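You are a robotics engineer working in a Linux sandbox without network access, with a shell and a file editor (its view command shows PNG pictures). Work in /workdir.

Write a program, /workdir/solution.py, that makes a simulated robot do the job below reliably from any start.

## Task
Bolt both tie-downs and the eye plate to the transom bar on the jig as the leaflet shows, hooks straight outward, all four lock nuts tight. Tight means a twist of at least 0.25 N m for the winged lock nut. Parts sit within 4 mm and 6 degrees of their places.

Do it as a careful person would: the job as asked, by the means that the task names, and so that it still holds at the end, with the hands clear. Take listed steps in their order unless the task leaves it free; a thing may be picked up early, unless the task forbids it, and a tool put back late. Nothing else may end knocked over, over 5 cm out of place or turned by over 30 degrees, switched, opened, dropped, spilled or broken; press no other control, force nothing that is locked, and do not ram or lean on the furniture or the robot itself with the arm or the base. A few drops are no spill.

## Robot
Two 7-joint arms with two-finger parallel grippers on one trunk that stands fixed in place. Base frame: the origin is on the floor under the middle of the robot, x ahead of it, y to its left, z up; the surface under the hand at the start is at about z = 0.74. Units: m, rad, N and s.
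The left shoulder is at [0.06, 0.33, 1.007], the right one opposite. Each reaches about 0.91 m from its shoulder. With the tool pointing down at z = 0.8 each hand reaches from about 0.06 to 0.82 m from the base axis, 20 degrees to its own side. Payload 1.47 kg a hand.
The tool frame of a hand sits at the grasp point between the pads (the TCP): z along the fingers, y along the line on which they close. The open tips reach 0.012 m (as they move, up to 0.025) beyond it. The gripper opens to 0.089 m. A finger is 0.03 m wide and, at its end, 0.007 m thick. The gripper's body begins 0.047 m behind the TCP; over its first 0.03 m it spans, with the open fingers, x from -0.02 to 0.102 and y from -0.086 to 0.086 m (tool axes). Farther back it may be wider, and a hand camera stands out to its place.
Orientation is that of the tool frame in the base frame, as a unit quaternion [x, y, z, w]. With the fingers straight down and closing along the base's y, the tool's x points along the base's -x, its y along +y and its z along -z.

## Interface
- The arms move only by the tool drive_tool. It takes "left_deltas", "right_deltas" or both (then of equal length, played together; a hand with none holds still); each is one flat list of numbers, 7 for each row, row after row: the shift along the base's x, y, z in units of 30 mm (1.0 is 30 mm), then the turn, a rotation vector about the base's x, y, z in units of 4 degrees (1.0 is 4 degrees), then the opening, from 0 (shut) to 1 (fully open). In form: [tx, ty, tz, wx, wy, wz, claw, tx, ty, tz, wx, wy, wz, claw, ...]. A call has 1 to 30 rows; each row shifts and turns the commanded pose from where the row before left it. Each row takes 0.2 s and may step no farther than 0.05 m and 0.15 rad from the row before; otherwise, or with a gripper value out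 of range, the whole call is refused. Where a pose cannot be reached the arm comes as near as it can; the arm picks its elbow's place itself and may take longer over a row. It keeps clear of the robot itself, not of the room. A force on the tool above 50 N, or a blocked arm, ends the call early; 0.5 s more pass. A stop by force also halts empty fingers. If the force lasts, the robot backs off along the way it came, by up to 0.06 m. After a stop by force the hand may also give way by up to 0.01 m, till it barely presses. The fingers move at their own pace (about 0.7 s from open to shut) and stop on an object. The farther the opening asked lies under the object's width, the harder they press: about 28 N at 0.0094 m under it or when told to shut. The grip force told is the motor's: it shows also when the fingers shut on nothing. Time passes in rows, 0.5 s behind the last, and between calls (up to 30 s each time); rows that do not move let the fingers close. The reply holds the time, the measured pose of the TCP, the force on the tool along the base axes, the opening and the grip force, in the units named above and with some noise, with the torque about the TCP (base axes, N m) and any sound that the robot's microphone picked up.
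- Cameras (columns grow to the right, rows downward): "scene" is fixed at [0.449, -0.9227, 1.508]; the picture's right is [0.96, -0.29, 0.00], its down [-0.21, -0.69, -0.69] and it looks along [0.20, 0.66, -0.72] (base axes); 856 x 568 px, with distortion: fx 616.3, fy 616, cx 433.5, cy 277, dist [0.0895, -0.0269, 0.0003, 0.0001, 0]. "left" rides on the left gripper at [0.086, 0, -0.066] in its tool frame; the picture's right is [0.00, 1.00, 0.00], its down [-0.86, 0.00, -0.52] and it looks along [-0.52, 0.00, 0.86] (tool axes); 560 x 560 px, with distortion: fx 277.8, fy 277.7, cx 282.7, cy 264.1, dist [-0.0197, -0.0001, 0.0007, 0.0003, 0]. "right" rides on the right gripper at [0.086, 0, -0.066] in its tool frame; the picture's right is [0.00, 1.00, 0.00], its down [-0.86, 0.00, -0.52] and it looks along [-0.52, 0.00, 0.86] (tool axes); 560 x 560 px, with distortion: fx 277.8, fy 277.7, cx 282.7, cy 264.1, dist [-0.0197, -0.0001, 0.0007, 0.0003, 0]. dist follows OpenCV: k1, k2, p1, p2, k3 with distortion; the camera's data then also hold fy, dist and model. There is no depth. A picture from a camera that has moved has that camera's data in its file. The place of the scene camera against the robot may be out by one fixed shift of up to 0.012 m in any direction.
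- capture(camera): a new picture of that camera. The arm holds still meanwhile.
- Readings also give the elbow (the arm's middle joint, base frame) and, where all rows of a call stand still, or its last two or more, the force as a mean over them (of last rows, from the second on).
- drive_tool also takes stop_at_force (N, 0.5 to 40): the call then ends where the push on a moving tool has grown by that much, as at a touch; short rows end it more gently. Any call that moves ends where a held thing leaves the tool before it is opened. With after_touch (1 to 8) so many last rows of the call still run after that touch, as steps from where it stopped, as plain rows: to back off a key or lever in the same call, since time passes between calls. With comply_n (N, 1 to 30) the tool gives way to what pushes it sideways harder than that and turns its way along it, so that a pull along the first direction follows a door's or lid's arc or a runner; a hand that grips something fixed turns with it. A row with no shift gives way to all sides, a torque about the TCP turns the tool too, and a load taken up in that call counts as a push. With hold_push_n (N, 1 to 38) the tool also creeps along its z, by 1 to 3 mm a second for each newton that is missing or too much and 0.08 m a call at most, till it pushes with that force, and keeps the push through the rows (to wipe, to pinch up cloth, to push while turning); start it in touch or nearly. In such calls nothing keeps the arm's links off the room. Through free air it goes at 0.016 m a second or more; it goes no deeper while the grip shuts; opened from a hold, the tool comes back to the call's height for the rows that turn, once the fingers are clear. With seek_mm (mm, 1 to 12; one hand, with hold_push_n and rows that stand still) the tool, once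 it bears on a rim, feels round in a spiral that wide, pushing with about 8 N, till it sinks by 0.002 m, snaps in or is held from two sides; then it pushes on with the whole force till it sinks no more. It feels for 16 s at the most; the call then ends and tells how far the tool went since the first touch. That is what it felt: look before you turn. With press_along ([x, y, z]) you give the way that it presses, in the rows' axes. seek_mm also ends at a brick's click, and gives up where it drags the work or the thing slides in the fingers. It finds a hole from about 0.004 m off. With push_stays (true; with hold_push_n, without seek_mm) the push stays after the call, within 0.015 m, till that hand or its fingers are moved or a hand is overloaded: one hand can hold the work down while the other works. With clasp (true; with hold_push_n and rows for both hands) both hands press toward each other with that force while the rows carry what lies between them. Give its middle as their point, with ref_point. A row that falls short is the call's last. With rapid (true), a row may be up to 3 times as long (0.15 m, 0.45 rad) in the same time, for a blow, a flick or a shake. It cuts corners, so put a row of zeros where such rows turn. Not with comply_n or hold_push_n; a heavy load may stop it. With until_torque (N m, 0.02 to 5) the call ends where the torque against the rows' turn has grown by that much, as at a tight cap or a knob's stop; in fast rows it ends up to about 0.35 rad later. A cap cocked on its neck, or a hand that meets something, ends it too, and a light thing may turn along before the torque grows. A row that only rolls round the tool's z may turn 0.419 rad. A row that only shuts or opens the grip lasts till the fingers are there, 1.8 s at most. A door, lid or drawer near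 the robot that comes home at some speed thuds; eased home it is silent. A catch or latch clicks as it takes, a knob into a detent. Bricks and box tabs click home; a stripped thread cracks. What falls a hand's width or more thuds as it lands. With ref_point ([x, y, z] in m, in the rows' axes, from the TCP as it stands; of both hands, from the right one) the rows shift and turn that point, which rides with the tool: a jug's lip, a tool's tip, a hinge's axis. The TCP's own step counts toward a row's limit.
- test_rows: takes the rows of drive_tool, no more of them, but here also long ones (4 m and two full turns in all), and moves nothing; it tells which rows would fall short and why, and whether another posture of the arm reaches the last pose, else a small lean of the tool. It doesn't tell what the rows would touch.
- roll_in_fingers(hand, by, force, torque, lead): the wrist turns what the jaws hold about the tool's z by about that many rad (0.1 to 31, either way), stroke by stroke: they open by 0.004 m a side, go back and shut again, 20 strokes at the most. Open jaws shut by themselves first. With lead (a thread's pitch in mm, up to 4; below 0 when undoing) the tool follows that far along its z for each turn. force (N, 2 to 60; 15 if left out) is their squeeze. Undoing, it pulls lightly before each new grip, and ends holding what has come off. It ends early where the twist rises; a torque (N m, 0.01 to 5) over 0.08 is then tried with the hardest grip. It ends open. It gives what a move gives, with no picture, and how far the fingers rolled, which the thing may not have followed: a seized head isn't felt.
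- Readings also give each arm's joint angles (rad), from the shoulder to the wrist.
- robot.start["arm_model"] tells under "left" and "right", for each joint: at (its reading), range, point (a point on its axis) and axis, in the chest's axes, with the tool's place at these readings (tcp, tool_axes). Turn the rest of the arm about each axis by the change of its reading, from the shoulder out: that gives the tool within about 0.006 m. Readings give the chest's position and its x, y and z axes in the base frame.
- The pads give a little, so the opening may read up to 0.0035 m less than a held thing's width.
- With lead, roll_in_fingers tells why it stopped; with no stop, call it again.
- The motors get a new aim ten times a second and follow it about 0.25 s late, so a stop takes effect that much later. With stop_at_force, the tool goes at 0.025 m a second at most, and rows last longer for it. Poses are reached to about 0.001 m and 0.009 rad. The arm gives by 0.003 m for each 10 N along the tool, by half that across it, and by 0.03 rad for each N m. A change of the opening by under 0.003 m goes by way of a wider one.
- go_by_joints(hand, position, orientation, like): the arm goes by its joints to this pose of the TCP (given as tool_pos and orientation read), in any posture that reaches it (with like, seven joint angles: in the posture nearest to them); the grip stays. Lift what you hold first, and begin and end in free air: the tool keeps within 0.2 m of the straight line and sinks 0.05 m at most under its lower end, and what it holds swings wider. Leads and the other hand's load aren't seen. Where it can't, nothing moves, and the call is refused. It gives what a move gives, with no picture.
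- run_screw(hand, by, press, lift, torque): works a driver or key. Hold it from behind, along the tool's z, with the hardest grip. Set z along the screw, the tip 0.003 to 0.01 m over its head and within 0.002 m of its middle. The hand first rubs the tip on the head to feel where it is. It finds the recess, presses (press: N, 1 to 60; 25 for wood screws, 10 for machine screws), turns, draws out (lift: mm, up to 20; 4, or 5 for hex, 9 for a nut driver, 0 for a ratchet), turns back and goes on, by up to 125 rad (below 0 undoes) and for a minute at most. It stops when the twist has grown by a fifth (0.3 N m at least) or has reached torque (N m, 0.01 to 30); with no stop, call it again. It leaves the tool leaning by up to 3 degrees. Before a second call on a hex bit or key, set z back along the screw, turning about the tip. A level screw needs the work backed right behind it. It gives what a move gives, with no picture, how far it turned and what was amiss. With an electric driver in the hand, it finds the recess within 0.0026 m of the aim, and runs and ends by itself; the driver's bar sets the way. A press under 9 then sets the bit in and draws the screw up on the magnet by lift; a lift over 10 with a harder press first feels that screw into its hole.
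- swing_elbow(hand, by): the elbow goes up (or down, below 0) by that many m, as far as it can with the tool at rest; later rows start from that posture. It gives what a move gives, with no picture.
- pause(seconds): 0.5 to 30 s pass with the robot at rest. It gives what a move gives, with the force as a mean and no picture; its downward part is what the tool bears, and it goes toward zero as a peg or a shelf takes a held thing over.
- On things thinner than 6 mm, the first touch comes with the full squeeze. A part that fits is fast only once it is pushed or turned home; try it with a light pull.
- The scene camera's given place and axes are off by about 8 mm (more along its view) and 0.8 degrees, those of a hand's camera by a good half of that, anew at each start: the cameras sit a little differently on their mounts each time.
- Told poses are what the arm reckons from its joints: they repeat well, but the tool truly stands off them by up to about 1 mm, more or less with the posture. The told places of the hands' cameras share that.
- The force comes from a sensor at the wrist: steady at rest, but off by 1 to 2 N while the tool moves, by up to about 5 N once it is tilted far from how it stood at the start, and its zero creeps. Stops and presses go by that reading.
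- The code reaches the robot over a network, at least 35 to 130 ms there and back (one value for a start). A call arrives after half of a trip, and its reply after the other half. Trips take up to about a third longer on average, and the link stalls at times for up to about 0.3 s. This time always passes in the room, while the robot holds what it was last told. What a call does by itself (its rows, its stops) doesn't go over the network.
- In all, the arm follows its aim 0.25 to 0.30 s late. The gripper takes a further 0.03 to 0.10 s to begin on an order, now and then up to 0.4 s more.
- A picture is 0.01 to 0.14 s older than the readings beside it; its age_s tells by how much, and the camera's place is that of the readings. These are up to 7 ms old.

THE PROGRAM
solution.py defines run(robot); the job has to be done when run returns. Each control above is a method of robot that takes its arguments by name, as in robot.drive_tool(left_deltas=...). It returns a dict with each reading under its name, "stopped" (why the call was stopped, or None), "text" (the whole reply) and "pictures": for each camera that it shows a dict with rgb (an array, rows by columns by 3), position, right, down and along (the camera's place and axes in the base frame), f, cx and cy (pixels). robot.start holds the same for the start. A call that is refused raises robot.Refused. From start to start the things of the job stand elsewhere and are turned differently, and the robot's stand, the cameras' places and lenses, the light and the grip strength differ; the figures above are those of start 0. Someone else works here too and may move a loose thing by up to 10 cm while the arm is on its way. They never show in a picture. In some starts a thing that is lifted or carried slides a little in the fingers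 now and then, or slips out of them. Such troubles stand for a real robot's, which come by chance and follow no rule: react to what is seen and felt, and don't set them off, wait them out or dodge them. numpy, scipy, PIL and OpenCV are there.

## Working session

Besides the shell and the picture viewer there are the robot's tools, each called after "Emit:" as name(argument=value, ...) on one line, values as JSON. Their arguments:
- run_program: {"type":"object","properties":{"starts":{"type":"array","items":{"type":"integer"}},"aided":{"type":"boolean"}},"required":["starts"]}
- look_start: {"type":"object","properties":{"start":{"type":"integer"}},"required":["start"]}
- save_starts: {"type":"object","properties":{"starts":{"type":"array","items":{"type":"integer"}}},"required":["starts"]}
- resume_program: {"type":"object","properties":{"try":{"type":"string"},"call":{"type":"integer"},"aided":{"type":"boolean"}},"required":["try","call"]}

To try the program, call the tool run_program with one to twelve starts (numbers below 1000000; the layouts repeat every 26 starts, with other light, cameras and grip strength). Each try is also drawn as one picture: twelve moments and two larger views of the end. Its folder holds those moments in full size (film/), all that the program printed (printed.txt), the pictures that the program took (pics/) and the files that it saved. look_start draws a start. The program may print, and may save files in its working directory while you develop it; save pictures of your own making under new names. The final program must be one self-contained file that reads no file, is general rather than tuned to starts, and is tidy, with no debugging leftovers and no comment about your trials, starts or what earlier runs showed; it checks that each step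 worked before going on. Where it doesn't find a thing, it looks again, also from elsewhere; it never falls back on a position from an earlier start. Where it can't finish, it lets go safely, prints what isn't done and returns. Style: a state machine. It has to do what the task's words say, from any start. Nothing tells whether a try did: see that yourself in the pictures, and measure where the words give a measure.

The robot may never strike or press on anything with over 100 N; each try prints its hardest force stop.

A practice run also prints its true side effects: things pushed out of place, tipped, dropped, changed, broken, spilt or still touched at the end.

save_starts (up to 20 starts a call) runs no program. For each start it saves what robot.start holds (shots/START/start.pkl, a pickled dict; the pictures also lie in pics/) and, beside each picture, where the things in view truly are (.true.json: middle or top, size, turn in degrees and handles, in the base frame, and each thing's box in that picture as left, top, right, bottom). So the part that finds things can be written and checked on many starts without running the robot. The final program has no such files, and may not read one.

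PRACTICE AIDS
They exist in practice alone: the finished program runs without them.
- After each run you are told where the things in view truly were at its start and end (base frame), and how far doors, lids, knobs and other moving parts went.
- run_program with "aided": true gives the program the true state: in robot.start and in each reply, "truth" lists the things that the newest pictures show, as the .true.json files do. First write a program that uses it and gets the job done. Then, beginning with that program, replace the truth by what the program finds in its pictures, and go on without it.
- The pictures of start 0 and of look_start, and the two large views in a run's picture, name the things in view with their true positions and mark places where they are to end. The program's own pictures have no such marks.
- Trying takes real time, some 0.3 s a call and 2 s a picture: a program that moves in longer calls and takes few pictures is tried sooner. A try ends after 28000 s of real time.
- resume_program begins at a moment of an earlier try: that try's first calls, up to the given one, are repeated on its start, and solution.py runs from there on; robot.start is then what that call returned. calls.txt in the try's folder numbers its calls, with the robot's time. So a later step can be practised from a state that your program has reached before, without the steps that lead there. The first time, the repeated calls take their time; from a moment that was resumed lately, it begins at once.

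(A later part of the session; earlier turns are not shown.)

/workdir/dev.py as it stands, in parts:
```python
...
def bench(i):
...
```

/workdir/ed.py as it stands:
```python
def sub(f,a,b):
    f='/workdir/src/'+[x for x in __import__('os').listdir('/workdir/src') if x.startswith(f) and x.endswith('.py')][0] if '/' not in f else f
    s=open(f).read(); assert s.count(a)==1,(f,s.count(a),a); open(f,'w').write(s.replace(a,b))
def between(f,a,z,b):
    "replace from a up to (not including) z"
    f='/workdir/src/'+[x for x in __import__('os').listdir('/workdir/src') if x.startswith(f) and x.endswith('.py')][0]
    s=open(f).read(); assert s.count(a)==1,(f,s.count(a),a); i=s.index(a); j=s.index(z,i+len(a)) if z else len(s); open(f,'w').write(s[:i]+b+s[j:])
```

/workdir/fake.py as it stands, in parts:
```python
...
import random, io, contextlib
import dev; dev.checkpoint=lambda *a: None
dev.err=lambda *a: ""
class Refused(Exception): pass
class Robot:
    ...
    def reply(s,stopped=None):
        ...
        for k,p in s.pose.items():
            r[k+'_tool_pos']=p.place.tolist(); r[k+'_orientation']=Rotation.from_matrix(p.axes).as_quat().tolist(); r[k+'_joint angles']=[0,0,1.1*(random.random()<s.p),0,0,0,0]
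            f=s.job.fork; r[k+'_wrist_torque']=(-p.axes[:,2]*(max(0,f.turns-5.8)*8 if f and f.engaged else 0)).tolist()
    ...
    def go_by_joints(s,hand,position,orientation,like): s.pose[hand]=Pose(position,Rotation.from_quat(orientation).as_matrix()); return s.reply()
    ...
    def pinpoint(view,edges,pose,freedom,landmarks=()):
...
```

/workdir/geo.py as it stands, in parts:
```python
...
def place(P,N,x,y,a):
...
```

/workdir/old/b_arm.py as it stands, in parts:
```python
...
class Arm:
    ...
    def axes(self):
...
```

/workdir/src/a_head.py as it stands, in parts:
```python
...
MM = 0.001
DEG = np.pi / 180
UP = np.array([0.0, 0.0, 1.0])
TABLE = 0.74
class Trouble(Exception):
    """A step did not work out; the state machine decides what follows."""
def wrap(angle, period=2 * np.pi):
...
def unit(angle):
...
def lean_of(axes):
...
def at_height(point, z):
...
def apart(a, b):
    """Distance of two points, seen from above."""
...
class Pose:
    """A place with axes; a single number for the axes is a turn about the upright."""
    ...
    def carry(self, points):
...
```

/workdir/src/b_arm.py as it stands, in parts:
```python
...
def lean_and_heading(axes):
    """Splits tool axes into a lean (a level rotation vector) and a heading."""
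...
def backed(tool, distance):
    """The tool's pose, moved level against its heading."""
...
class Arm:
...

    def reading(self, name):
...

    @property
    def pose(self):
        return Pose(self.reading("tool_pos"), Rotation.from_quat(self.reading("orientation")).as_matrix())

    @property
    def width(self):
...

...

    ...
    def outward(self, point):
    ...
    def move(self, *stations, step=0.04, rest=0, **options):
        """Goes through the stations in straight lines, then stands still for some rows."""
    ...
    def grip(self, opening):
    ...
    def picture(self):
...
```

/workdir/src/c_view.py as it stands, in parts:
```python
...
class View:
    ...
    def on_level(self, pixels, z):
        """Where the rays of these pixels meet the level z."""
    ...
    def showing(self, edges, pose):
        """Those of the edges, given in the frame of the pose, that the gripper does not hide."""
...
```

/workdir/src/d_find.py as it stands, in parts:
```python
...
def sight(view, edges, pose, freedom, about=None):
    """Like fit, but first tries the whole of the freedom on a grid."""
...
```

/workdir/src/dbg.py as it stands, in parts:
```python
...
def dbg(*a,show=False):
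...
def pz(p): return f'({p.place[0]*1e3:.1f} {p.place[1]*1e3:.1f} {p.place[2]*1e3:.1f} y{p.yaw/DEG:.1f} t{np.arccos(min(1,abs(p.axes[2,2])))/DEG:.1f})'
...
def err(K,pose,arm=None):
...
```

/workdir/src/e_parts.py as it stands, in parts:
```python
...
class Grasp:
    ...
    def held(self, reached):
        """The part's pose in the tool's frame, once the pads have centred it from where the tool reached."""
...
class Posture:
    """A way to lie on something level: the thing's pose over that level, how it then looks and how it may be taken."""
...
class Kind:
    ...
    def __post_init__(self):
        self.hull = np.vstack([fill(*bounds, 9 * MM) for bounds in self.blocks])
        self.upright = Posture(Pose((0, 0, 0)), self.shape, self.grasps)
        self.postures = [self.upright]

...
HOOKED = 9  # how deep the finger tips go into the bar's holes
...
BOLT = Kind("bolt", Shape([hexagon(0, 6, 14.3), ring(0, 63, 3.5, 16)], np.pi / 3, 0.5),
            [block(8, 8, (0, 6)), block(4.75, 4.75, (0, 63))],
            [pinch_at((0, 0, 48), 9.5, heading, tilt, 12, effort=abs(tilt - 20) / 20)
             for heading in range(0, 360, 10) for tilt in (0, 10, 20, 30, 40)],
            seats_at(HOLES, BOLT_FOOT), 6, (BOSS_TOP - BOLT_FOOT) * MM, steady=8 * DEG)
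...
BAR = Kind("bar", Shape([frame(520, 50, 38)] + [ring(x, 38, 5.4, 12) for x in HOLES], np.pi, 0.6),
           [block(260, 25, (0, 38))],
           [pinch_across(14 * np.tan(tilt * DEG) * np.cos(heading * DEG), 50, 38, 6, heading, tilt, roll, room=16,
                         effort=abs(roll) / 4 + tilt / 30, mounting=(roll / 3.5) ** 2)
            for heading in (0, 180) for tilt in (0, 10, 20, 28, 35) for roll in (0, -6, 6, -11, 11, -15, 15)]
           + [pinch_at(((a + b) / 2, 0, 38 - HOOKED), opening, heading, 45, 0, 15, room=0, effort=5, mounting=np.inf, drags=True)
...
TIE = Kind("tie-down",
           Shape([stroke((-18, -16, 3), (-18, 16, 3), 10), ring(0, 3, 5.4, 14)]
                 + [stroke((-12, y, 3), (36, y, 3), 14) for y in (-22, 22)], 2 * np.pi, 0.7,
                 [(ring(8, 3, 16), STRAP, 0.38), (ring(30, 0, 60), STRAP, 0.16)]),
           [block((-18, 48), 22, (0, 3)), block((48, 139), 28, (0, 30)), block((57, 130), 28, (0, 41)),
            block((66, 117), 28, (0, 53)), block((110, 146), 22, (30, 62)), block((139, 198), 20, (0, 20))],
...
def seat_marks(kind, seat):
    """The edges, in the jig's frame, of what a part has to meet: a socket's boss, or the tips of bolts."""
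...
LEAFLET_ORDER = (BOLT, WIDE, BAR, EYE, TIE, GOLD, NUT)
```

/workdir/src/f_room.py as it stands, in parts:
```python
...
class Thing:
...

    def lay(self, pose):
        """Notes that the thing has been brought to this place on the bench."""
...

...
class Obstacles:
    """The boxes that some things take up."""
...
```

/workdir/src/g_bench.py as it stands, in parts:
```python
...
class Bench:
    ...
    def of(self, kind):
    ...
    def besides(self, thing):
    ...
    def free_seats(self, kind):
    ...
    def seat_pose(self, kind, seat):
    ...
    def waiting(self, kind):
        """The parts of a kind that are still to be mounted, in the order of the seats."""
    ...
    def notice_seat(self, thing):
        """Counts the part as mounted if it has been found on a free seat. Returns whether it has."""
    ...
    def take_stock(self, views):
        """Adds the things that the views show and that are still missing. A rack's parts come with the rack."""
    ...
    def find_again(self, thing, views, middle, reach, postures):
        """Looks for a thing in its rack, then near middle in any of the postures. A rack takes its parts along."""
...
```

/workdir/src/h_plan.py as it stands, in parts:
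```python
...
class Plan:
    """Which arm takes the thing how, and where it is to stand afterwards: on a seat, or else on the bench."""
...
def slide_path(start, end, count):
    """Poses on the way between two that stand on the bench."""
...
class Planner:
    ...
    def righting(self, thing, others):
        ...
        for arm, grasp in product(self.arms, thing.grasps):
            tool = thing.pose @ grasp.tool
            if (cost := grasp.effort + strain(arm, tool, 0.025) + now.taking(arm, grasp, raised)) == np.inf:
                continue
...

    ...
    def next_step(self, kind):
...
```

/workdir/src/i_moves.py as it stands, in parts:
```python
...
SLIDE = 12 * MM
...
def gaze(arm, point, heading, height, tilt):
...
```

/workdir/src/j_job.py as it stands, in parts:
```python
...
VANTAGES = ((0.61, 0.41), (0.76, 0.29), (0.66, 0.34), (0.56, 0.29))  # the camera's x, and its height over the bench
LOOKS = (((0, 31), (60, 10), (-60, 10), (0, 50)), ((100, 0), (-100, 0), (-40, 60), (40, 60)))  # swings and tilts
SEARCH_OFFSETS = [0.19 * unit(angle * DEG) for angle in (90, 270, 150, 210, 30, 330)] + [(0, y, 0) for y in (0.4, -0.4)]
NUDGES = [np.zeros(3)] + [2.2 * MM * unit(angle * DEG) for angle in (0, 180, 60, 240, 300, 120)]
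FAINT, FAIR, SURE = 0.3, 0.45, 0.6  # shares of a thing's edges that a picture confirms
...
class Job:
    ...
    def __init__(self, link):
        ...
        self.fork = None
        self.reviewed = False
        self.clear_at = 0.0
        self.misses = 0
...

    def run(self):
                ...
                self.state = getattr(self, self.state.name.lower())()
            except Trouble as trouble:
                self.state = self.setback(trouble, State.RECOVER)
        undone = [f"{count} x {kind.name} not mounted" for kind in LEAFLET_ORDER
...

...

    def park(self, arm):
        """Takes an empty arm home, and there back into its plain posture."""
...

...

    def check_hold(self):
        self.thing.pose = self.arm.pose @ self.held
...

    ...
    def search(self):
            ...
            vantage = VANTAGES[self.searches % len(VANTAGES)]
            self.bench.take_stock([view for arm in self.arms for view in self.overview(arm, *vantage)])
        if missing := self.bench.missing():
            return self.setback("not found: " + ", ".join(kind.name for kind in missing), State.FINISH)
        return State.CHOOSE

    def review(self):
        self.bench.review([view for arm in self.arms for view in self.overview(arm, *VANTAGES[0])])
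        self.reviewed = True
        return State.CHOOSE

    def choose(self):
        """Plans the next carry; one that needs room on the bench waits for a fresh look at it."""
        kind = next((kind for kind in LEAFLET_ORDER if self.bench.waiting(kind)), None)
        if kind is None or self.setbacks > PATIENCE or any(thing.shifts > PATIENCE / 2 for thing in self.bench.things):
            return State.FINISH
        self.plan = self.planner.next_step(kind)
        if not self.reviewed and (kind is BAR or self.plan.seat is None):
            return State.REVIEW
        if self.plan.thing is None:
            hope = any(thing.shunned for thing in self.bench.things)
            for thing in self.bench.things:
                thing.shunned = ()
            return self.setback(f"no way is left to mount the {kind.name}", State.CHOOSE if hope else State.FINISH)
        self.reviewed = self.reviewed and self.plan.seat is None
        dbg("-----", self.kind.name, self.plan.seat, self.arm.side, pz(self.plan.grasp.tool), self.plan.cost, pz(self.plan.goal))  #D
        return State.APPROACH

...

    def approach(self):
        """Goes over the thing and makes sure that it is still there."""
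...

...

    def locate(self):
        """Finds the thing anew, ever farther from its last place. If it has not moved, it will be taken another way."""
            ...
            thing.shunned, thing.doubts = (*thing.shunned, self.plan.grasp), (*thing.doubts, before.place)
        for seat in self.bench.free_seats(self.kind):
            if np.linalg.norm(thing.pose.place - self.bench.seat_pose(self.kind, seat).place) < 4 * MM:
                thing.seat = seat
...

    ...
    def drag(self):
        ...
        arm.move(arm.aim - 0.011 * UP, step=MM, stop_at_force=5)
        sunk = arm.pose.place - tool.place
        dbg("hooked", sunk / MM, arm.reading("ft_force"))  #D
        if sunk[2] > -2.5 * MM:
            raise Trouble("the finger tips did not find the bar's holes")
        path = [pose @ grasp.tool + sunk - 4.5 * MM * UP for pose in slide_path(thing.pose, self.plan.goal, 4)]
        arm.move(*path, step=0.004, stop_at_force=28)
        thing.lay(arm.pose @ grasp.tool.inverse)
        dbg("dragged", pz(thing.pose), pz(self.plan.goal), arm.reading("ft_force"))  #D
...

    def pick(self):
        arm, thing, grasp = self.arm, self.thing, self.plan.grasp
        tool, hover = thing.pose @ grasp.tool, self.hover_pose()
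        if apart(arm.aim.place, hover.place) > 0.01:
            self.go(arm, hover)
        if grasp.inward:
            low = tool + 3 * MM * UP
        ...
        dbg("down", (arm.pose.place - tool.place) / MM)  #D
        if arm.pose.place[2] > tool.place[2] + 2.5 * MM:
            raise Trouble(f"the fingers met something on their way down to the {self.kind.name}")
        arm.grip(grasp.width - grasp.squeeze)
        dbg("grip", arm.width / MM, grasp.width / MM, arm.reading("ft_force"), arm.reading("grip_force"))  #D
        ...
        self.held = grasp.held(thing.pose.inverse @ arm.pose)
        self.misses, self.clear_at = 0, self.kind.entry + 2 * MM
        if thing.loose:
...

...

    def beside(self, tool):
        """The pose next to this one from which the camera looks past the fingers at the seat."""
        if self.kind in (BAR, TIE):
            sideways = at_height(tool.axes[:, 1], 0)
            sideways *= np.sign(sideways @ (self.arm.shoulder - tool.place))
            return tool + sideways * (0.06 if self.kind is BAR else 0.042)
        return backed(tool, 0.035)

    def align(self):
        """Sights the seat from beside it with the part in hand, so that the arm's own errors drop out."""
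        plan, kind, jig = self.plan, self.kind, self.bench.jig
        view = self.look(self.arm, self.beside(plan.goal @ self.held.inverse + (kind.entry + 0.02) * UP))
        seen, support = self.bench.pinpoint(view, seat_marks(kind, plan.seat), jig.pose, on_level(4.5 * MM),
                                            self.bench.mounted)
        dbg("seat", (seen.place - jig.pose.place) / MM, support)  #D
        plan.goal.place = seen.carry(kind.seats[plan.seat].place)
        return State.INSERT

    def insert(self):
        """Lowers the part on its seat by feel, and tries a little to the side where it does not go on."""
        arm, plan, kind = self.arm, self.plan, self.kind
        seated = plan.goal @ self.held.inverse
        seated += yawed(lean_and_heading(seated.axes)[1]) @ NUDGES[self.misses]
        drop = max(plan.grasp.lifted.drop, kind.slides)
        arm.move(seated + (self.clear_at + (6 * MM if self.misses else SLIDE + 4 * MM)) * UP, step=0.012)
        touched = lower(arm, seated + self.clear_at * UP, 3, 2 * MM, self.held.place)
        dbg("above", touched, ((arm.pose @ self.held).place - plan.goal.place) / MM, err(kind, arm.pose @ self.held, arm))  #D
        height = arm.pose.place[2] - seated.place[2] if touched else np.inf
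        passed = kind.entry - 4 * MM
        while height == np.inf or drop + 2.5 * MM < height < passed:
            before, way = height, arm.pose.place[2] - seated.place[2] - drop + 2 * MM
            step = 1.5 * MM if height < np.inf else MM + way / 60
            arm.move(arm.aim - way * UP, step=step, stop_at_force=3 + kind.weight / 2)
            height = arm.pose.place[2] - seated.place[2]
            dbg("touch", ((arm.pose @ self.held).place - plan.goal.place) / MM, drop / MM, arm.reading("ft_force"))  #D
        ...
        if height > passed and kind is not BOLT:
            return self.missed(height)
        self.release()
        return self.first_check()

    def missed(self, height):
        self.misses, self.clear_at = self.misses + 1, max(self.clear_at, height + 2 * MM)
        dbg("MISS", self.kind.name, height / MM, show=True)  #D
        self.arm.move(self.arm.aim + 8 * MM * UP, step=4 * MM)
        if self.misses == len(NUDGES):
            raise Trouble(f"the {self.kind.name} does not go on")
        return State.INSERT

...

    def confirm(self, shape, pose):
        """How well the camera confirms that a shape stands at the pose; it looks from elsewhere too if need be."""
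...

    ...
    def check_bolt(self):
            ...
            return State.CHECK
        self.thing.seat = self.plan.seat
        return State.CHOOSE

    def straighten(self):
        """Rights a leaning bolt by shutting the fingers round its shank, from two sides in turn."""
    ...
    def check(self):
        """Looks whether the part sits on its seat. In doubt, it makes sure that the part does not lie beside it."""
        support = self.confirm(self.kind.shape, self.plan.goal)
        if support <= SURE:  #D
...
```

```bash
cd /workdir; export OMP_NUM_THREADS=1; cat > e1.py <<'E'
from ed import *
sub('e_','''        self.upright = Posture(Pose((0, 0, 0)), self.shape, self.grasps)
''','''        self.large = self.shape.span > 0.03
        self.upright = Posture(Pose((0, 0, 0)), self.shape, self.grasps)
''')
sub('f_','''    def lay(self, pose):''','''    @property
    def middle(self):
        return self.pose.carry(self.kind.shape.edges[:, :3].mean(0))

    def lay(self, pose):''')
sub('j_','LOOKS = (((0, 31), (60, 10), (-60, 10), (0, 50)), ((100, 0), (-100, 0), (-40, 60), (40, 60)))  # swings and tilts',
 'LOOKS = (((-70, 10), (0, 31), (70, 10), (145, 5)), ((110, 0), (0, 0), (-110, 0), (-150, 5)))  # swings and tilts')
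sub('j_','NUDGES = [np.zeros(3)] + [','NUDGES = [np.zeros(3)] * 2 + [')
sub('j_','''        self.reviewed = False
        self.clear_at''','''        self.reviewed = True
        self.unchecked = []
        self.clear_at''')
sub('j_','''            except Trouble as trouble:
''','''            except (Trouble, ValueError, cv2.error) as trouble:
                dbg(traceback.format_exc()[-700:], show=True) if not isinstance(trouble, Trouble) else None  #D
''')
between('j_','    def park(self, arm):','    def check_hold','''    def nearest_arm(self, point):
        return min(self.arms, key=lambda arm: apart(arm.shoulder, point) - 0.1 * (arm is self.arm))

    def reach(self, arm, goal):
        """Takes the arm and what it holds to the goal. Returns whether it got there."""
        if self.held and arm is self.arm:
            return travel(arm, goal, Obstacles(self.bench.besides(self.thing)), self.held.carry(self.kind.hull))
        return travel(arm, goal, Obstacles(self.bench.things))

    def park(self, arm):
        """Takes an arm home, and there back into its plain posture."""
        self.reach(arm, arm.home)
        arm.go_by_joints(arm.home)

    def go(self, arm, goal):
        """Like reach, with the other arm out of the way, and by way of home where the posture hinders."""
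        for other in self.arms:
            if other is not arm and apart(other.aim.place, other.home.place) > 0.01:
                self.park(other)
        if arm.askew and not self.held or not self.reach(arm, goal):
            dbg("askew", arm.reading("joint angles"), pz(arm.pose), pz(goal))  #D
            self.park(arm)
            if not self.reach(arm, goal):
                raise Trouble(f"the {arm.side} arm did not get to where it was sent")
        if self.held:
            self.check_hold()

''')
between('j_','    def choose(self):','        if not self.reviewed and','''    def choose(self):
        """Plans the next carry. The bar waits for a look at each bolt, and a need for room for one at the bench."""
        kind = next((kind for kind in LEAFLET_ORDER if self.bench.waiting(kind)), None)
        if kind is None or self.setbacks > PATIENCE or any(thing.shifts > PATIENCE / 2 for thing in self.bench.things):
            return State.FINISH
        self.misses = 0
        if kind is BAR and self.unchecked:
            bolt = self.unchecked.pop()
            self.plan = Plan(0.0, bolt, self.nearest_arm(bolt.pose.place), None, bolt.pose, bolt.seat)
            return State.CHECK_BOLT
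        self.plan = self.planner.next_step(kind)
''')
sub('j_','''        self.reviewed = self.reviewed and self.plan.seat is None
''','''        self.reviewed = self.reviewed and self.plan.seat is None
        self.unchecked = [bolt for bolt in self.bench.of(BOLT) if bolt.seat is not None]
''')
between('j_','    def approach(self):','    def locate(self):','''    def lookout(self, hover):
        """Where the camera has a good look at the thing: at the hover pose itself if it can."""
        grasp, heading = self.plan.grasp, lean_and_heading(hover.axes)[1]
        if grasp.inward or grasp.tool.axes[2, 0] < -0.1:
            return gaze(self.arm, self.thing.middle, heading, 0.17, 15 * DEG)
        behind = (hover.place - self.thing.middle) @ unit(heading)
        return backed(hover, behind) if behind > 0.03 else hover

    def approach(self):
        """Goes over the thing and makes sure that it is still there."""
        arm, thing, shape = self.arm, self.thing, self.kind.shape
        arm.grip(self.plan.grasp.width + self.plan.grasp.room)
        hover, lookout = self.hover_pose(), None
        if not thing.fallen:
            view = self.look(arm, lookout := self.lookout(hover))
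            angle = 0.0 if thing.rack else min(shape.period / 2, max(4 * DEG, 5 * MM / shape.span))
            pose, support = self.bench.pinpoint(view, shape.edges, thing.pose, on_level(6 * MM, angle),
                                                [thing.rack] if thing.rack else [])
            dbg("hover", pz(thing.pose), pz(pose), support, err(self.kind, pose))  #D
            if support < (FAINT if thing.shunned else FAIR):
                return self.setback(f"the {self.kind.name} is not where it was seen", State.LOCATE)
            thing.pose = pose
        if lookout is not hover:
            self.go(arm, self.hover_pose())
        return State.DRAG if self.plan.grasp.drags else State.PICK

    def look_around(self, offset=(0, 0, 0), looks=LOOKS[0]):
        """Looks from four sides at the bench near the thing's last place. Returns whether it lies there."""
        middle = at_height(self.thing.middle + offset, TABLE)
        arm = self.nearest_arm(middle)
        views = [self.look(arm, gaze(arm, middle, arm.outward(middle) + swing * DEG, 0.25, tilt * DEG))
                 for swing, tilt in looks]
        return self.bench.find_again(self.thing, views, middle, 0.14, self.kind.postures)

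''')
between('j_','        for seat in self.bench.free_seats(self.kind):\n','        return State.CHOOSE','        self.bench.notice_seat(thing)\n')
sub('j_','''        tool = thing.pose @ grasp.tool
        if lower(arm, tool + 3 * MM * UP, 5, 4 * MM):''','''        rim = thing.pose @ grasp.tool + HOOKED * MM * UP
        if lower(arm, rim + 3 * MM * UP, 5, 4 * MM):''')
sub('j_','''        sunk = arm.pose.place - tool.place
        dbg("hooked", sunk / MM, arm.reading("ft_force"))  #D
        if sunk[2] > -2.5 * MM:
            raise Trouble("the finger tips did not find the bar's holes")
        path = [pose @ grasp.tool + sunk - 4.5 * MM * UP for pose in slide_path(thing.pose, self.plan.goal, 4)]
        arm.move(*path, step=0.004, stop_at_force=28)
''','''        dbg("hooked", (arm.pose.place - rim.place) / MM, arm.reading("ft_force"))  #D
        if arm.pose.place[2] > rim.place[2] - 2.5 * MM:
            raise Trouble("the finger tips did not find the bar's holes")
        pressed = arm.pose.place - (thing.pose @ grasp.tool).place - 4.5 * MM * UP
        arm.move(*(pose @ grasp.tool + pressed for pose in slide_path(thing.pose, self.plan.goal, 4)),
                 step=0.004, stop_at_force=28)
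''')
sub('j_','''        tool, hover = thing.pose @ grasp.tool, self.hover_pose()
        if apart(arm.aim.place, hover.place) > 0.01:
            self.go(arm, hover)
''','''        tool = thing.pose @ grasp.tool
''')
sub('j_','''tool.place[2] + 2.5 * MM:
            raise Trouble(f"the fingers met something on their way down to the {self.kind.name}")
''','''tool.place[2] + (4.5 if self.kind.large else 2.5) * MM:
            raise Trouble(f"the fingers met something on their way down to the {self.kind.name}")
        if grasp.sink:
            arm.grip(grasp.width + 0.5 * MM)
''')
sub('j_','self.misses, self.clear_at = 0, self.kind.entry + 2 * MM','self.clear_at = self.kind.entry + 2 * MM')
between('j_','    def beside(self, tool):','    def insert(self):','''    def beside(self, tool):
        """The poses next to this one from which the camera looks past the fingers at the seat."""
        sideways = at_height(tool.axes[:, 1], 0)
        sideways *= np.sign(sideways @ (self.arm.shoulder - tool.place))
        if self.kind in (BAR, TIE):
            return [tool + sideways * share * (0.06 if self.kind is BAR else 0.042) for share in (1, 1.3, -1)]
        return [backed(tool, 0.035) + sideways * distance for distance in (0, 0.045, -0.045)]

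    def sight_in_hand(self, view, play):
        """Corrects where the part sits in the fingers, if the view tells; it may have sunk more than risen."""
        pose, sunk = view.tool @ self.held, 0.55 * play[2] * UP
        pads = Pose(view.tool.place, lean_and_heading(view.tool.axes)[1])
        seen, support = sight(view, view.showing(self.kind.shape.edges, pose), pose - sunk, play, pads - sunk)
        dbg("in hand", (seen.place - pose.place) @ pads.axes / MM, lean_of(seen.axes) / DEG, support)  #D
        if support > (SURE if self.kind.large else FAINT):
            self.held = view.tool.inverse @ seen

    def align(self):
        """Sights the seat and the part in one picture from beside the seat, so that the arm's own errors drop out."""
        plan, kind, jig = self.plan, self.kind, self.bench.jig
        sightings = [(jig.pose, FAIR)]
        for tool in self.beside(plan.goal @ self.held.inverse + (kind.entry + 0.02) * UP):
            view = self.look(self.arm, tool)
            sightings.append(self.bench.pinpoint(view, seat_marks(kind, plan.seat), jig.pose, on_level(4.5 * MM),
                                                 self.bench.mounted))
            dbg("seat", (sightings[-1][0].place - jig.pose.place) / MM, sightings[-1][1])  #D
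            if sightings[-1][1] > 0.5:
                break
        plan.goal.place = max(sightings, key=lambda sighting: sighting[1])[0].carry(kind.seats[plan.seat].place)
        if kind.play:
            self.sight_in_hand(view, kind.play)
        return State.INSERT

''')
sub('j_','''        arm.move(seated + (self.clear_at + (6 * MM if self.misses else SLIDE + 4 * MM)) * UP, step=0.012)''',
'''        arm.move(seated + (self.clear_at + (6 * MM if self.misses > 1 else SLIDE + 4 * MM)) * UP, step=0.012)''')
sub('j_','''        passed = kind.entry - 4 * MM
        while height == np.inf or drop + 2.5 * MM < height < passed:''','''        passed, jammed = kind.entry - 4 * MM, drop + 16 * MM
        while height == np.inf or drop + 2.5 * MM < height < min(passed, jammed):''')
sub('j_','''            return self.missed(height)
        self.release()
''','''            return self.missed(height)
        if kind.large:
            self.sight_in_hand(arm.picture(), (2 * MM, MM, 2 * MM, 0, 12 * DEG, 0))
            if height > jammed or lean_of((arm.pose @ self.held).axes) > 3 * DEG:
                raise Trouble(f"the {kind.name} is caught on a bolt")
        self.release()
''')
sub('j_','''does not go on")
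        return State.INSERT''','''does not go on")
        return State.ALIGN if self.misses == 1 else State.INSERT''')
between('j_','    def confirm(self, shape, pose):','    def straighten','''    def confirm(self, kind, pose, slack):
        """How well the camera confirms that a part stands at the pose; it looks from elsewhere too if need be."""
        arm, edges, best = self.arm, kind.shape.top, 0.0
        middle = pose.carry(edges[:, :3].mean(0))
        tools = [gaze(arm, middle, arm.outward(middle) + swing * DEG, 0.175, tilt * DEG)
                 for swing, tilt in ((0, 10), (50, 20), (-50, 0))]
        for tool in [arm.aim, *tools] if kind.large else tools:
            view = self.look(arm, tool)
            seen, support = self.bench.pinpoint(view, edges, pose, on_level(slack + 0.5 * MM, 3 * DEG * kind.large))
            dbg("check", kind.name, (seen.place - pose.place) / MM, wrap(seen.yaw - pose.yaw) / DEG, support, err(kind, pose))  #D
            if apart(seen.place, pose.place) < slack:
                best = max(best, support)
            if best > SURE:
                break
        return best

    @property
    def socket(self):
        """Where the bolt belongs that is being worked at."""
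        return self.bench.seat_pose(BOLT, self.plan.seat)

    def check_bolt(self):
        """Looks whether the bolt's tip stands right above its socket."""
        upright = self.confirm(BOLT, self.socket, 4 * MM) > SURE
        if not upright and self.misses < 2:
            self.misses += 1
            return self.setback("the bolt does not stand upright", State.STRAIGHTEN)
        if self.kind is not BOLT:
            return State.CHECK
        self.thing.seat = self.plan.seat if upright else None
        return State.CHOOSE if upright else self.setback("the bolt is not in its socket", State.LOCATE)

''')
between('j_','        support = self.confirm(self.kind.shape, self.plan.goal)','        self.thing.seat = self.plan.seat\n        return State.CHOOSE\n\n    def thread','''        support = self.confirm(self.kind, self.plan.goal, 2.5 * MM)
        if support <= SURE:  #D
            dbg("UNCONFIRMED", self.kind.name, support, show=True)  #D
        if support < FAINT or support <= SURE and self.look_around() and not self.bench.notice_seat(self.thing):
            return self.setback(f"the {self.kind.name} is not on its seat", State.LOCATE)
''')
sub('j_','''            self.bench.take_stock([view for arm in self.arms for view in self.overview(arm, *vantage)])
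''','''            self.bench.take_stock([view for arm in self.arms for view in self.overview(arm, *vantage)])
''')
E
python3 e1.py; python3 - <<'E'
s=open('/workdir/fake.py').read()
s=s.replace("[0,0,1.1*(random.random()<s.p),0,0,0,0]","[0,0,1.1*(random.random()<s.p),0,0,0.7,0]").replace("dev.err=","dev.traceback=__import__('traceback'); dev.err=")
s=s.replace("import dev; dev.checkpoint","import dev; dev.dbg=lambda *a,**k:(print(*a) if 'Error' in str(a[0]) else None); dev.checkpoint")
open('/workdir/fake.py','w').write(s)
E
cat /tmp/bash_jobs.1000/12a64911e419/stdout
```

```text
(no output)
```

```bash
cat /tmp/bash_jobs.1000/12a64911e419/stdout | tail -100; cat /tmp/bash_jobs.1000/12a64911e419/rc; cd /workdir; ls; wc -l src/*
```

```text
benches.pkl
build.py
cal0.pkl
cands.pkl
cands2.pkl
dev.py
drops
e1.py
ed.py
f1.txt
fake.py
geo.py
held.pkl
heldv.pkl
kin0.py
lab.py
lib0.py
mont.py
mounts.pkl
old
p.out
pics
qs.pkl
runs
shots
solution.py
src
st.py
start0
t.py
t10.py
t11.py
t2.py
t3.py
t4.py
t5.py
t6.py
t7.py
t8.py
t9.py
view
x1.py
x10.py
x11.py
x12.py
x13.py
x14.py
x2.py
x3.py
x4.py
x5.py
x6.py
x7.py
x8.py
x9.py
   101 src/a_head.py
   199 src/b_arm.py
   173 src/c_view.py
   190 src/d_find.py
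    50 src/dbg.py
   246 src/e_parts.py
   128 src/f_room.py
   160 src/g_bench.py
   210 src/h_plan.py
   147 src/i_moves.py
   551 src/j_job.py
  2155 totalcat: /tmp/bash_jobs.1000/12a64911e419/rc: No such file or directory
```

```bash
ps aux | grep -v grep | grep python; cd /workdir; cat t2.py; cat src/h_plan.py
```

```text
from dev import *
import multiprocessing as mp
KS=[globals()[k] for k in sys.argv[1:] if not k.isdigit()]; I=[int(k) for k in sys.argv[1:] if k.isdigit()] or range(26)
def d(p): return f'{p.arm.side[0]}{"D" if p.grasp.drags else "W" if abs(p.grasp.width-.042)<1e-4 else ""}{np.arccos(min(1,-p.grasp.lifted.tool.axes[2,2]))/DEG:.0f}'+(f'/{np.arcsin(abs(p.grasp.tool.axes[2,1]))/DEG:.0f}' if p.grasp.flush else '')+f':{p.cost:.0f}'
def job(i):
    B=bench(i); P=Planner(fake_arms(),B); s=f'{i:2d}'; t0=time.time(); B.spots
    for K in LEAFLET_ORDER:
        if K in KS: s+=' | '+K.name[:3]
        while B.waiting(K):
            t=B.waiting(K)[0]
            if K in KS:
                p=P.next_step(K)
                if p.thing is None: s+=' --'; cv2.imwrite(f'view/c{i}.png',chart(B,B.waiting(K),str(i)))
                else:
                    t=p.thing; s+=' '+('' if t.kind is K else '['+t.kind.name[:3]+']')+d(p)
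                    if p.seat is None: t.lay(p.goal); t.rack=None; s+='>'; continue
            t.seat=B.seat_for(t); t.pose=B.seat_pose(K,t.seat)
    return s.replace('> ','>')+f' {time.time()-t0:.0f}s'
with mp.Pool(2) as p: print('\n'.join(p.map(job,I,1)))
# ---------------------------------------------------------------- planning one carry

SECOND_GO = 15.0


@dataclass
class Plan:
    """Which arm takes the thing how, and where it is to stand afterwards: on a seat, or else on the bench."""
    cost: float = np.inf
    thing: Thing = None
    arm: Arm = None
    grasp: Grasp = None
    goal: Pose = None
    seat: int = None


def cheapest(options, extra, patience=600):
    """The least of cost + extra(item) over (cost, item) pairs, with its item; extra is asked sparingly."""
    best = (np.inf, None)
    for cost, item in sorted(options, key=lambda option: option[0])[:patience]:
        if cost >= best[0] - 0.1:
            break
        best = min(best, (cost + extra(item), item), key=lambda option: option[0])
    return best


def slide_path(start, end, count):
    """Poses on the way between two that stand on the bench."""
    angle = wrap(end.yaw - start.yaw)
    return [Pose(start.place + share * (end.place - start.place), start.yaw + share * angle)
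            for share in np.arange(1, count + 1) / count]


def twisted(kind, goal):
    """The poses that a part takes on its seat while it is held."""
    return [goal @ Pose((0, 0, 0), -angle) for angle in {0.0, kind.twist}]


def rests_in(thing, grasp):
    """How a fallen part in this grasp can be put down by tilting the hand: upright, or else nearer to its side.

    Yields a cost and the part's pose over the bench, with the hand heading along x.
    """
    hull, before = thing.kind.hull, lean_of(thing.pose.axes)
    for tilt in np.arange(-35, 71, 5) * DEG:
        axes = attitude(0, tilt) @ grasp.tool.axes.T
        lean, rest = lean_of(axes), Pose(-at_height(axes @ hull.mean(0), (hull @ axes[2]).min()), axes)
        fall = max(0.0, 1.5 * MM - (rest @ grasp.tool).carry(hand_hull(round(grasp.width, 3)))[:, 2].min())
        if fall < 7 * MM and lean < thing.kind.steady:
            yield fall / (2 * MM) + 4 * (lean / thing.kind.steady) ** 2, rest + fall * UP
        elif fall < 7 * MM and 78 * DEG < lean < before + 8 * DEG:
            yield fall / (2 * MM) + SECOND_GO + abs(lean - 90 * DEG) / (6 * DEG), rest + fall * UP


class Planner:
    """Finds the next carry."""

    def __init__(self, arms, bench):
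        self.arms, self.bench = arms, bench

    def seatings(self, thing, arm, grasp):
        """The ways to bring a part in this grasp onto its seat, as (cost, goal)."""
        kind, seat = thing.kind, self.bench.seat_pose(thing.kind, self.bench.seat_for(thing))
        facing = arm.outward(seat.place) + kind.twist / 2 - lean_and_heading(grasp.tool.axes)[1] - seat.yaw
        angles = sorted(2 * np.pi * np.arange(kind.turns) / kind.turns, key=lambda angle: abs(wrap(angle - facing)))
        return [(grasp.effort + grasp.mounting + max(strain(arm, pose @ grasp.lifted.tool, kind.entry + 6 * MM)
                                    for pose in twisted(kind, goal)), goal)
                for goal in (seat @ Pose((0, 0, 0), angle) for angle in angles[:5])]

    def straight(self, thing, others):
        """The easiest way to carry the thing straight to its seat."""
        obstacles, options = Obstacles(others), []
        for arm, grasp in product(self.arms, thing.grasps):
            if grasp.mounting < np.inf and (cost := strain(arm, thing.pose @ grasp.tool, 0.025)) < np.inf:
                options += [(cost + more, (arm, grasp, goal)) for more, goal in self.seatings(thing, arm, grasp)]
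        taking = cache(lambda arm, grasp: obstacles.taking(arm, grasp, thing.pose))
        cost, option = cheapest(options, lambda option: taking(*option[:2]) + max(
            obstacles.leaving(*option[:2], pose) for pose in twisted(thing.kind, option[2])))
        return Plan(cost, thing, *option, self.bench.seat_for(thing)) if option else Plan()

    def by_stages(self, thing, others, reserved=(), holding=None):
        """The easiest way to bring the thing to a spot, off what is reserved, from which it can be mounted.

        holding is the plan by which it has been taken up already.
        """
        now, later = Obstacles(others), Obstacles(with_shadows(others + list(reserved)))
        if holding:
            firsts = [(0.0, holding.arm, holding.grasp)]
        else:
            firsts = [(cost + now.taking(arm, grasp, thing.pose), arm, grasp)
                      for arm, grasp in product(self.arms, thing.grasps)
                      if (cost := grasp.effort + strain(arm, thing.pose @ grasp.tool, 0.025)) < np.inf]
        seconds = [(cheapest(self.seatings(thing, arm, grasp), partial(now.leaving, arm, grasp))[0], arm, grasp)
                   for arm, grasp in product(self.arms, thing.kind.grasps) if grasp.mounting < np.inf and not grasp.drop]
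        firsts, seconds = ([leg for leg in sorted(legs, key=lambda leg: leg[0])[:60] if leg[0] < np.inf]
                           for legs in (firsts, seconds))
        if not (firsts and seconds):
            return Plan()
        hull = thing.kind.hull
        middle, foot = at_height(hull.mean(0), 0), hull[hull[:, 2] == 0]
        foot = foot[::1 + len(foot) // 80]
        options = []
        for yaw in np.r_[thing.pose.yaw, self.bench.jig.pose.yaw + np.r_[-180:180:15, -5, 5, -175, 175] * DEG]:
            rests, angle = Pose(self.bench.spots - yawed(yaw) @ middle, yaw), abs(wrap(yaw - thing.pose.yaw))
            ways = np.hypot(*(rests.place - thing.pose.place).T[:2])
            dragging = 40 * angle + 10 * ways if angle < 20 * DEG else np.inf
            downs = np.array([cost + strain(arm, rests @ grasp.lifted.tool, 0.025) + (dragging if grasp.drags else 0)
                              for cost, arm, grasp in firsts])
            ups = np.array([cost + strain(arm, rests @ grasp.tool, 0.025) for cost, arm, grasp in seconds])
            costs = downs.min(0) + ups.min(0) + 0.3 * angle + 4 * ways
            able = np.flatnonzero(costs < np.inf)
            points = rests.place[able, None] + foot @ rests.axes.T
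            rooms = later.gaps(points.reshape(-1, 3), 0.03).reshape(len(able), len(foot)).min(1)
            options += [(costs[k] + 100 * (0.03 - room), (Pose(rests.place[k], rests.axes), downs[:, k], ups[:, k]))
                        for k, room in zip(able, rooms) if room > 8 * MM]

        def putting(rest, leg):
            _, arm, grasp = leg
            if grasp.drags and any(now.clearance(pose.carry(foot)) < 5 * MM
                                   or now.clearance(arm.hull(pose @ grasp.tool, grasp.width)) < 5 * MM
                                   for pose in [thing.pose] + slide_path(thing.pose, rest, 6)):
                return np.inf
            return now.leaving(arm, grasp, rest)

        def first_leg(rest, downs):
            return cheapest(zip(downs - downs.min(), firsts), partial(putting, rest))

        def surcharge(option):
            rest, downs, ups = option
            cost = first_leg(rest, downs)[0]
            return cost if cost == np.inf else cost + cheapest(zip(ups - ups.min(), seconds),
                                                               lambda leg: later.taking(*leg[1:], rest))[0]

        cost, option = cheapest(options, surcharge)
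        return Plan(cost, thing, *first_leg(*option[:2])[1][1:], option[0]) if option else Plan()

    def righting(self, thing, others):
        """The easiest way to stand a fallen part on an open spot; failing that, to lay it there for a better grip."""
        now, later = Obstacles(others), Obstacles(with_shadows(others + self.bench.overhang(thing)))
        spots, raised, options = self.bench.spots, thing.pose + 1.5 * MM * UP, []
        cramped = 60 * (0.07 - later.gaps(spots, 0.07)) + 3 * np.hypot(*(spots - thing.pose.place).T[:2])
        for arm, grasp in product(self.arms, thing.grasps):
            tool = thing.pose @ grasp.tool
            if (cost := grasp.effort + strain(arm, tool, 0.025) + now.taking(arm, grasp, raised)) == np.inf:
                continue
            for awkward, rest in rests_in(thing, grasp):
                for heading in arm.outward(thing.pose.place) + np.array([0, -45, 45, -90, 90]) * DEG:
                    rests = Pose(spots, heading) @ rest
                    costs = cost + awkward + cramped + strain(arm, rests @ grasp.tool, 0.025)
                    if awkward >= SECOND_GO:
                        again = attitude(heading, (-25 if rest.axes[0, 2] > 0 else 50) * DEG)
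                        costs += strain(arm, Pose(spots - 0.02 * again[:, 2], again), 0.025)
                    options += [(costs[k], (arm, grasp, Pose(rests.place[k], rests.axes)))
                                for k in np.argsort(costs)[:24:4]]
        cost, option = cheapest(options, lambda option: now.crowding(
            option[0], option[2] @ option[1].tool, option[1].width + 6 * MM))
        return Plan(cost, thing, *option) if option else Plan()

    def easiest(self, thing, others):
        """Straight to the seat, unless a change of grip on the way is clearly easier."""
        bolts = [self.bench.seated(bolt) for bolt in self.bench.waiting(BOLT) if thing.kind is BAR]
        plan = self.straight(thing, others + bolts)
        if plan.cost > 6:
            staged = self.by_stages(thing, others, bolts)
            if staged.cost + 2 + 3 * thing.shifts < plan.cost:
                return staged
        return plan

    def next_step(self, kind):
        """The next carry toward mounting the parts of a kind: a fallen part first, then the easiest.

        The bar's way is made ready before the first bolt goes in, since a loose bolt is easily knocked over.
        """
        if fallen := next((thing for thing in self.bench.things if thing.fallen), None):
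            return self.righting(fallen, self.bench.besides(fallen))
        if len(self.bench.mounted) == 1 and (ahead := self.next_carry(*self.bench.of(BAR))).thing and ahead.seat is None:
            return ahead
        waiting = sorted(self.bench.waiting(kind), key=lambda thing: self.straight(thing, self.bench.besides(thing)).cost)
        return next((plan for plan in map(self.next_carry, waiting) if plan.thing), Plan())

    def shut_in(self, other, thing):
        """Whether the other part would be hard to take once the thing and the large parts before its turn are on."""
        earlier = LEAFLET_ORDER[:LEAFLET_ORDER.index(other.kind)]
        coming = [part for kind in (BAR, EYE, TIE) for part in self.bench.waiting(kind) if part is thing or kind in earlier]
        assembly = [self.bench.seated(part) for part in coming]
        gap = Obstacles(with_shadows(assembly) if other.loose else assembly).clearance(other.hull, 0.25)
        if not 6 * MM < gap < 0.25:
            return gap < 0.25
        rest = [one for one in self.bench.besides(other) if one not in coming]
        if not other.loose:
            return self.easiest(other, rest + assembly).cost > 20
        inward = -np.sign(self.bench.jig.pose.inverse.carry(other.pose.place)[1]) * self.bench.jig.pose.axes[:, 1]
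        cost = self.easiest(other, rest + [replace(part, pose=part.pose - 5 * MM * inward) for part in assembly]).cost
        return cost > 9 and cost > self.easiest(other, rest).cost + 2

    def next_carry(self, thing):
        """The next carry toward mounting the thing: its own, or that of a part which has to make way first."""
        others = self.bench.besides(thing)
        plan = self.easiest(thing, others)
        for other in [other for other in others if other.kind.grasps and other.seat is None and other.shifts < 3]:
            rest, eased = [one for one in others if one is not other], plan
            if other.loose and plan.cost > 8 and Obstacles([thing]).clearance(other.hull, 0.1) < 0.1:
                eased = self.easiest(thing, rest)
            if eased.cost < plan.cost - 4 or thing.kind in (BAR, TIE) and self.shut_in(other, thing):
                way = slide_path(thing.pose, eased.goal, 4) if eased.goal and eased.seat is None else []
                aside = self.by_stages(other, rest + [thing], [Thing(thing.kind, pose) for pose in way]
                                       + self.bench.overhang(other))
                if aside.thing:
                    return aside
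        return plan
```

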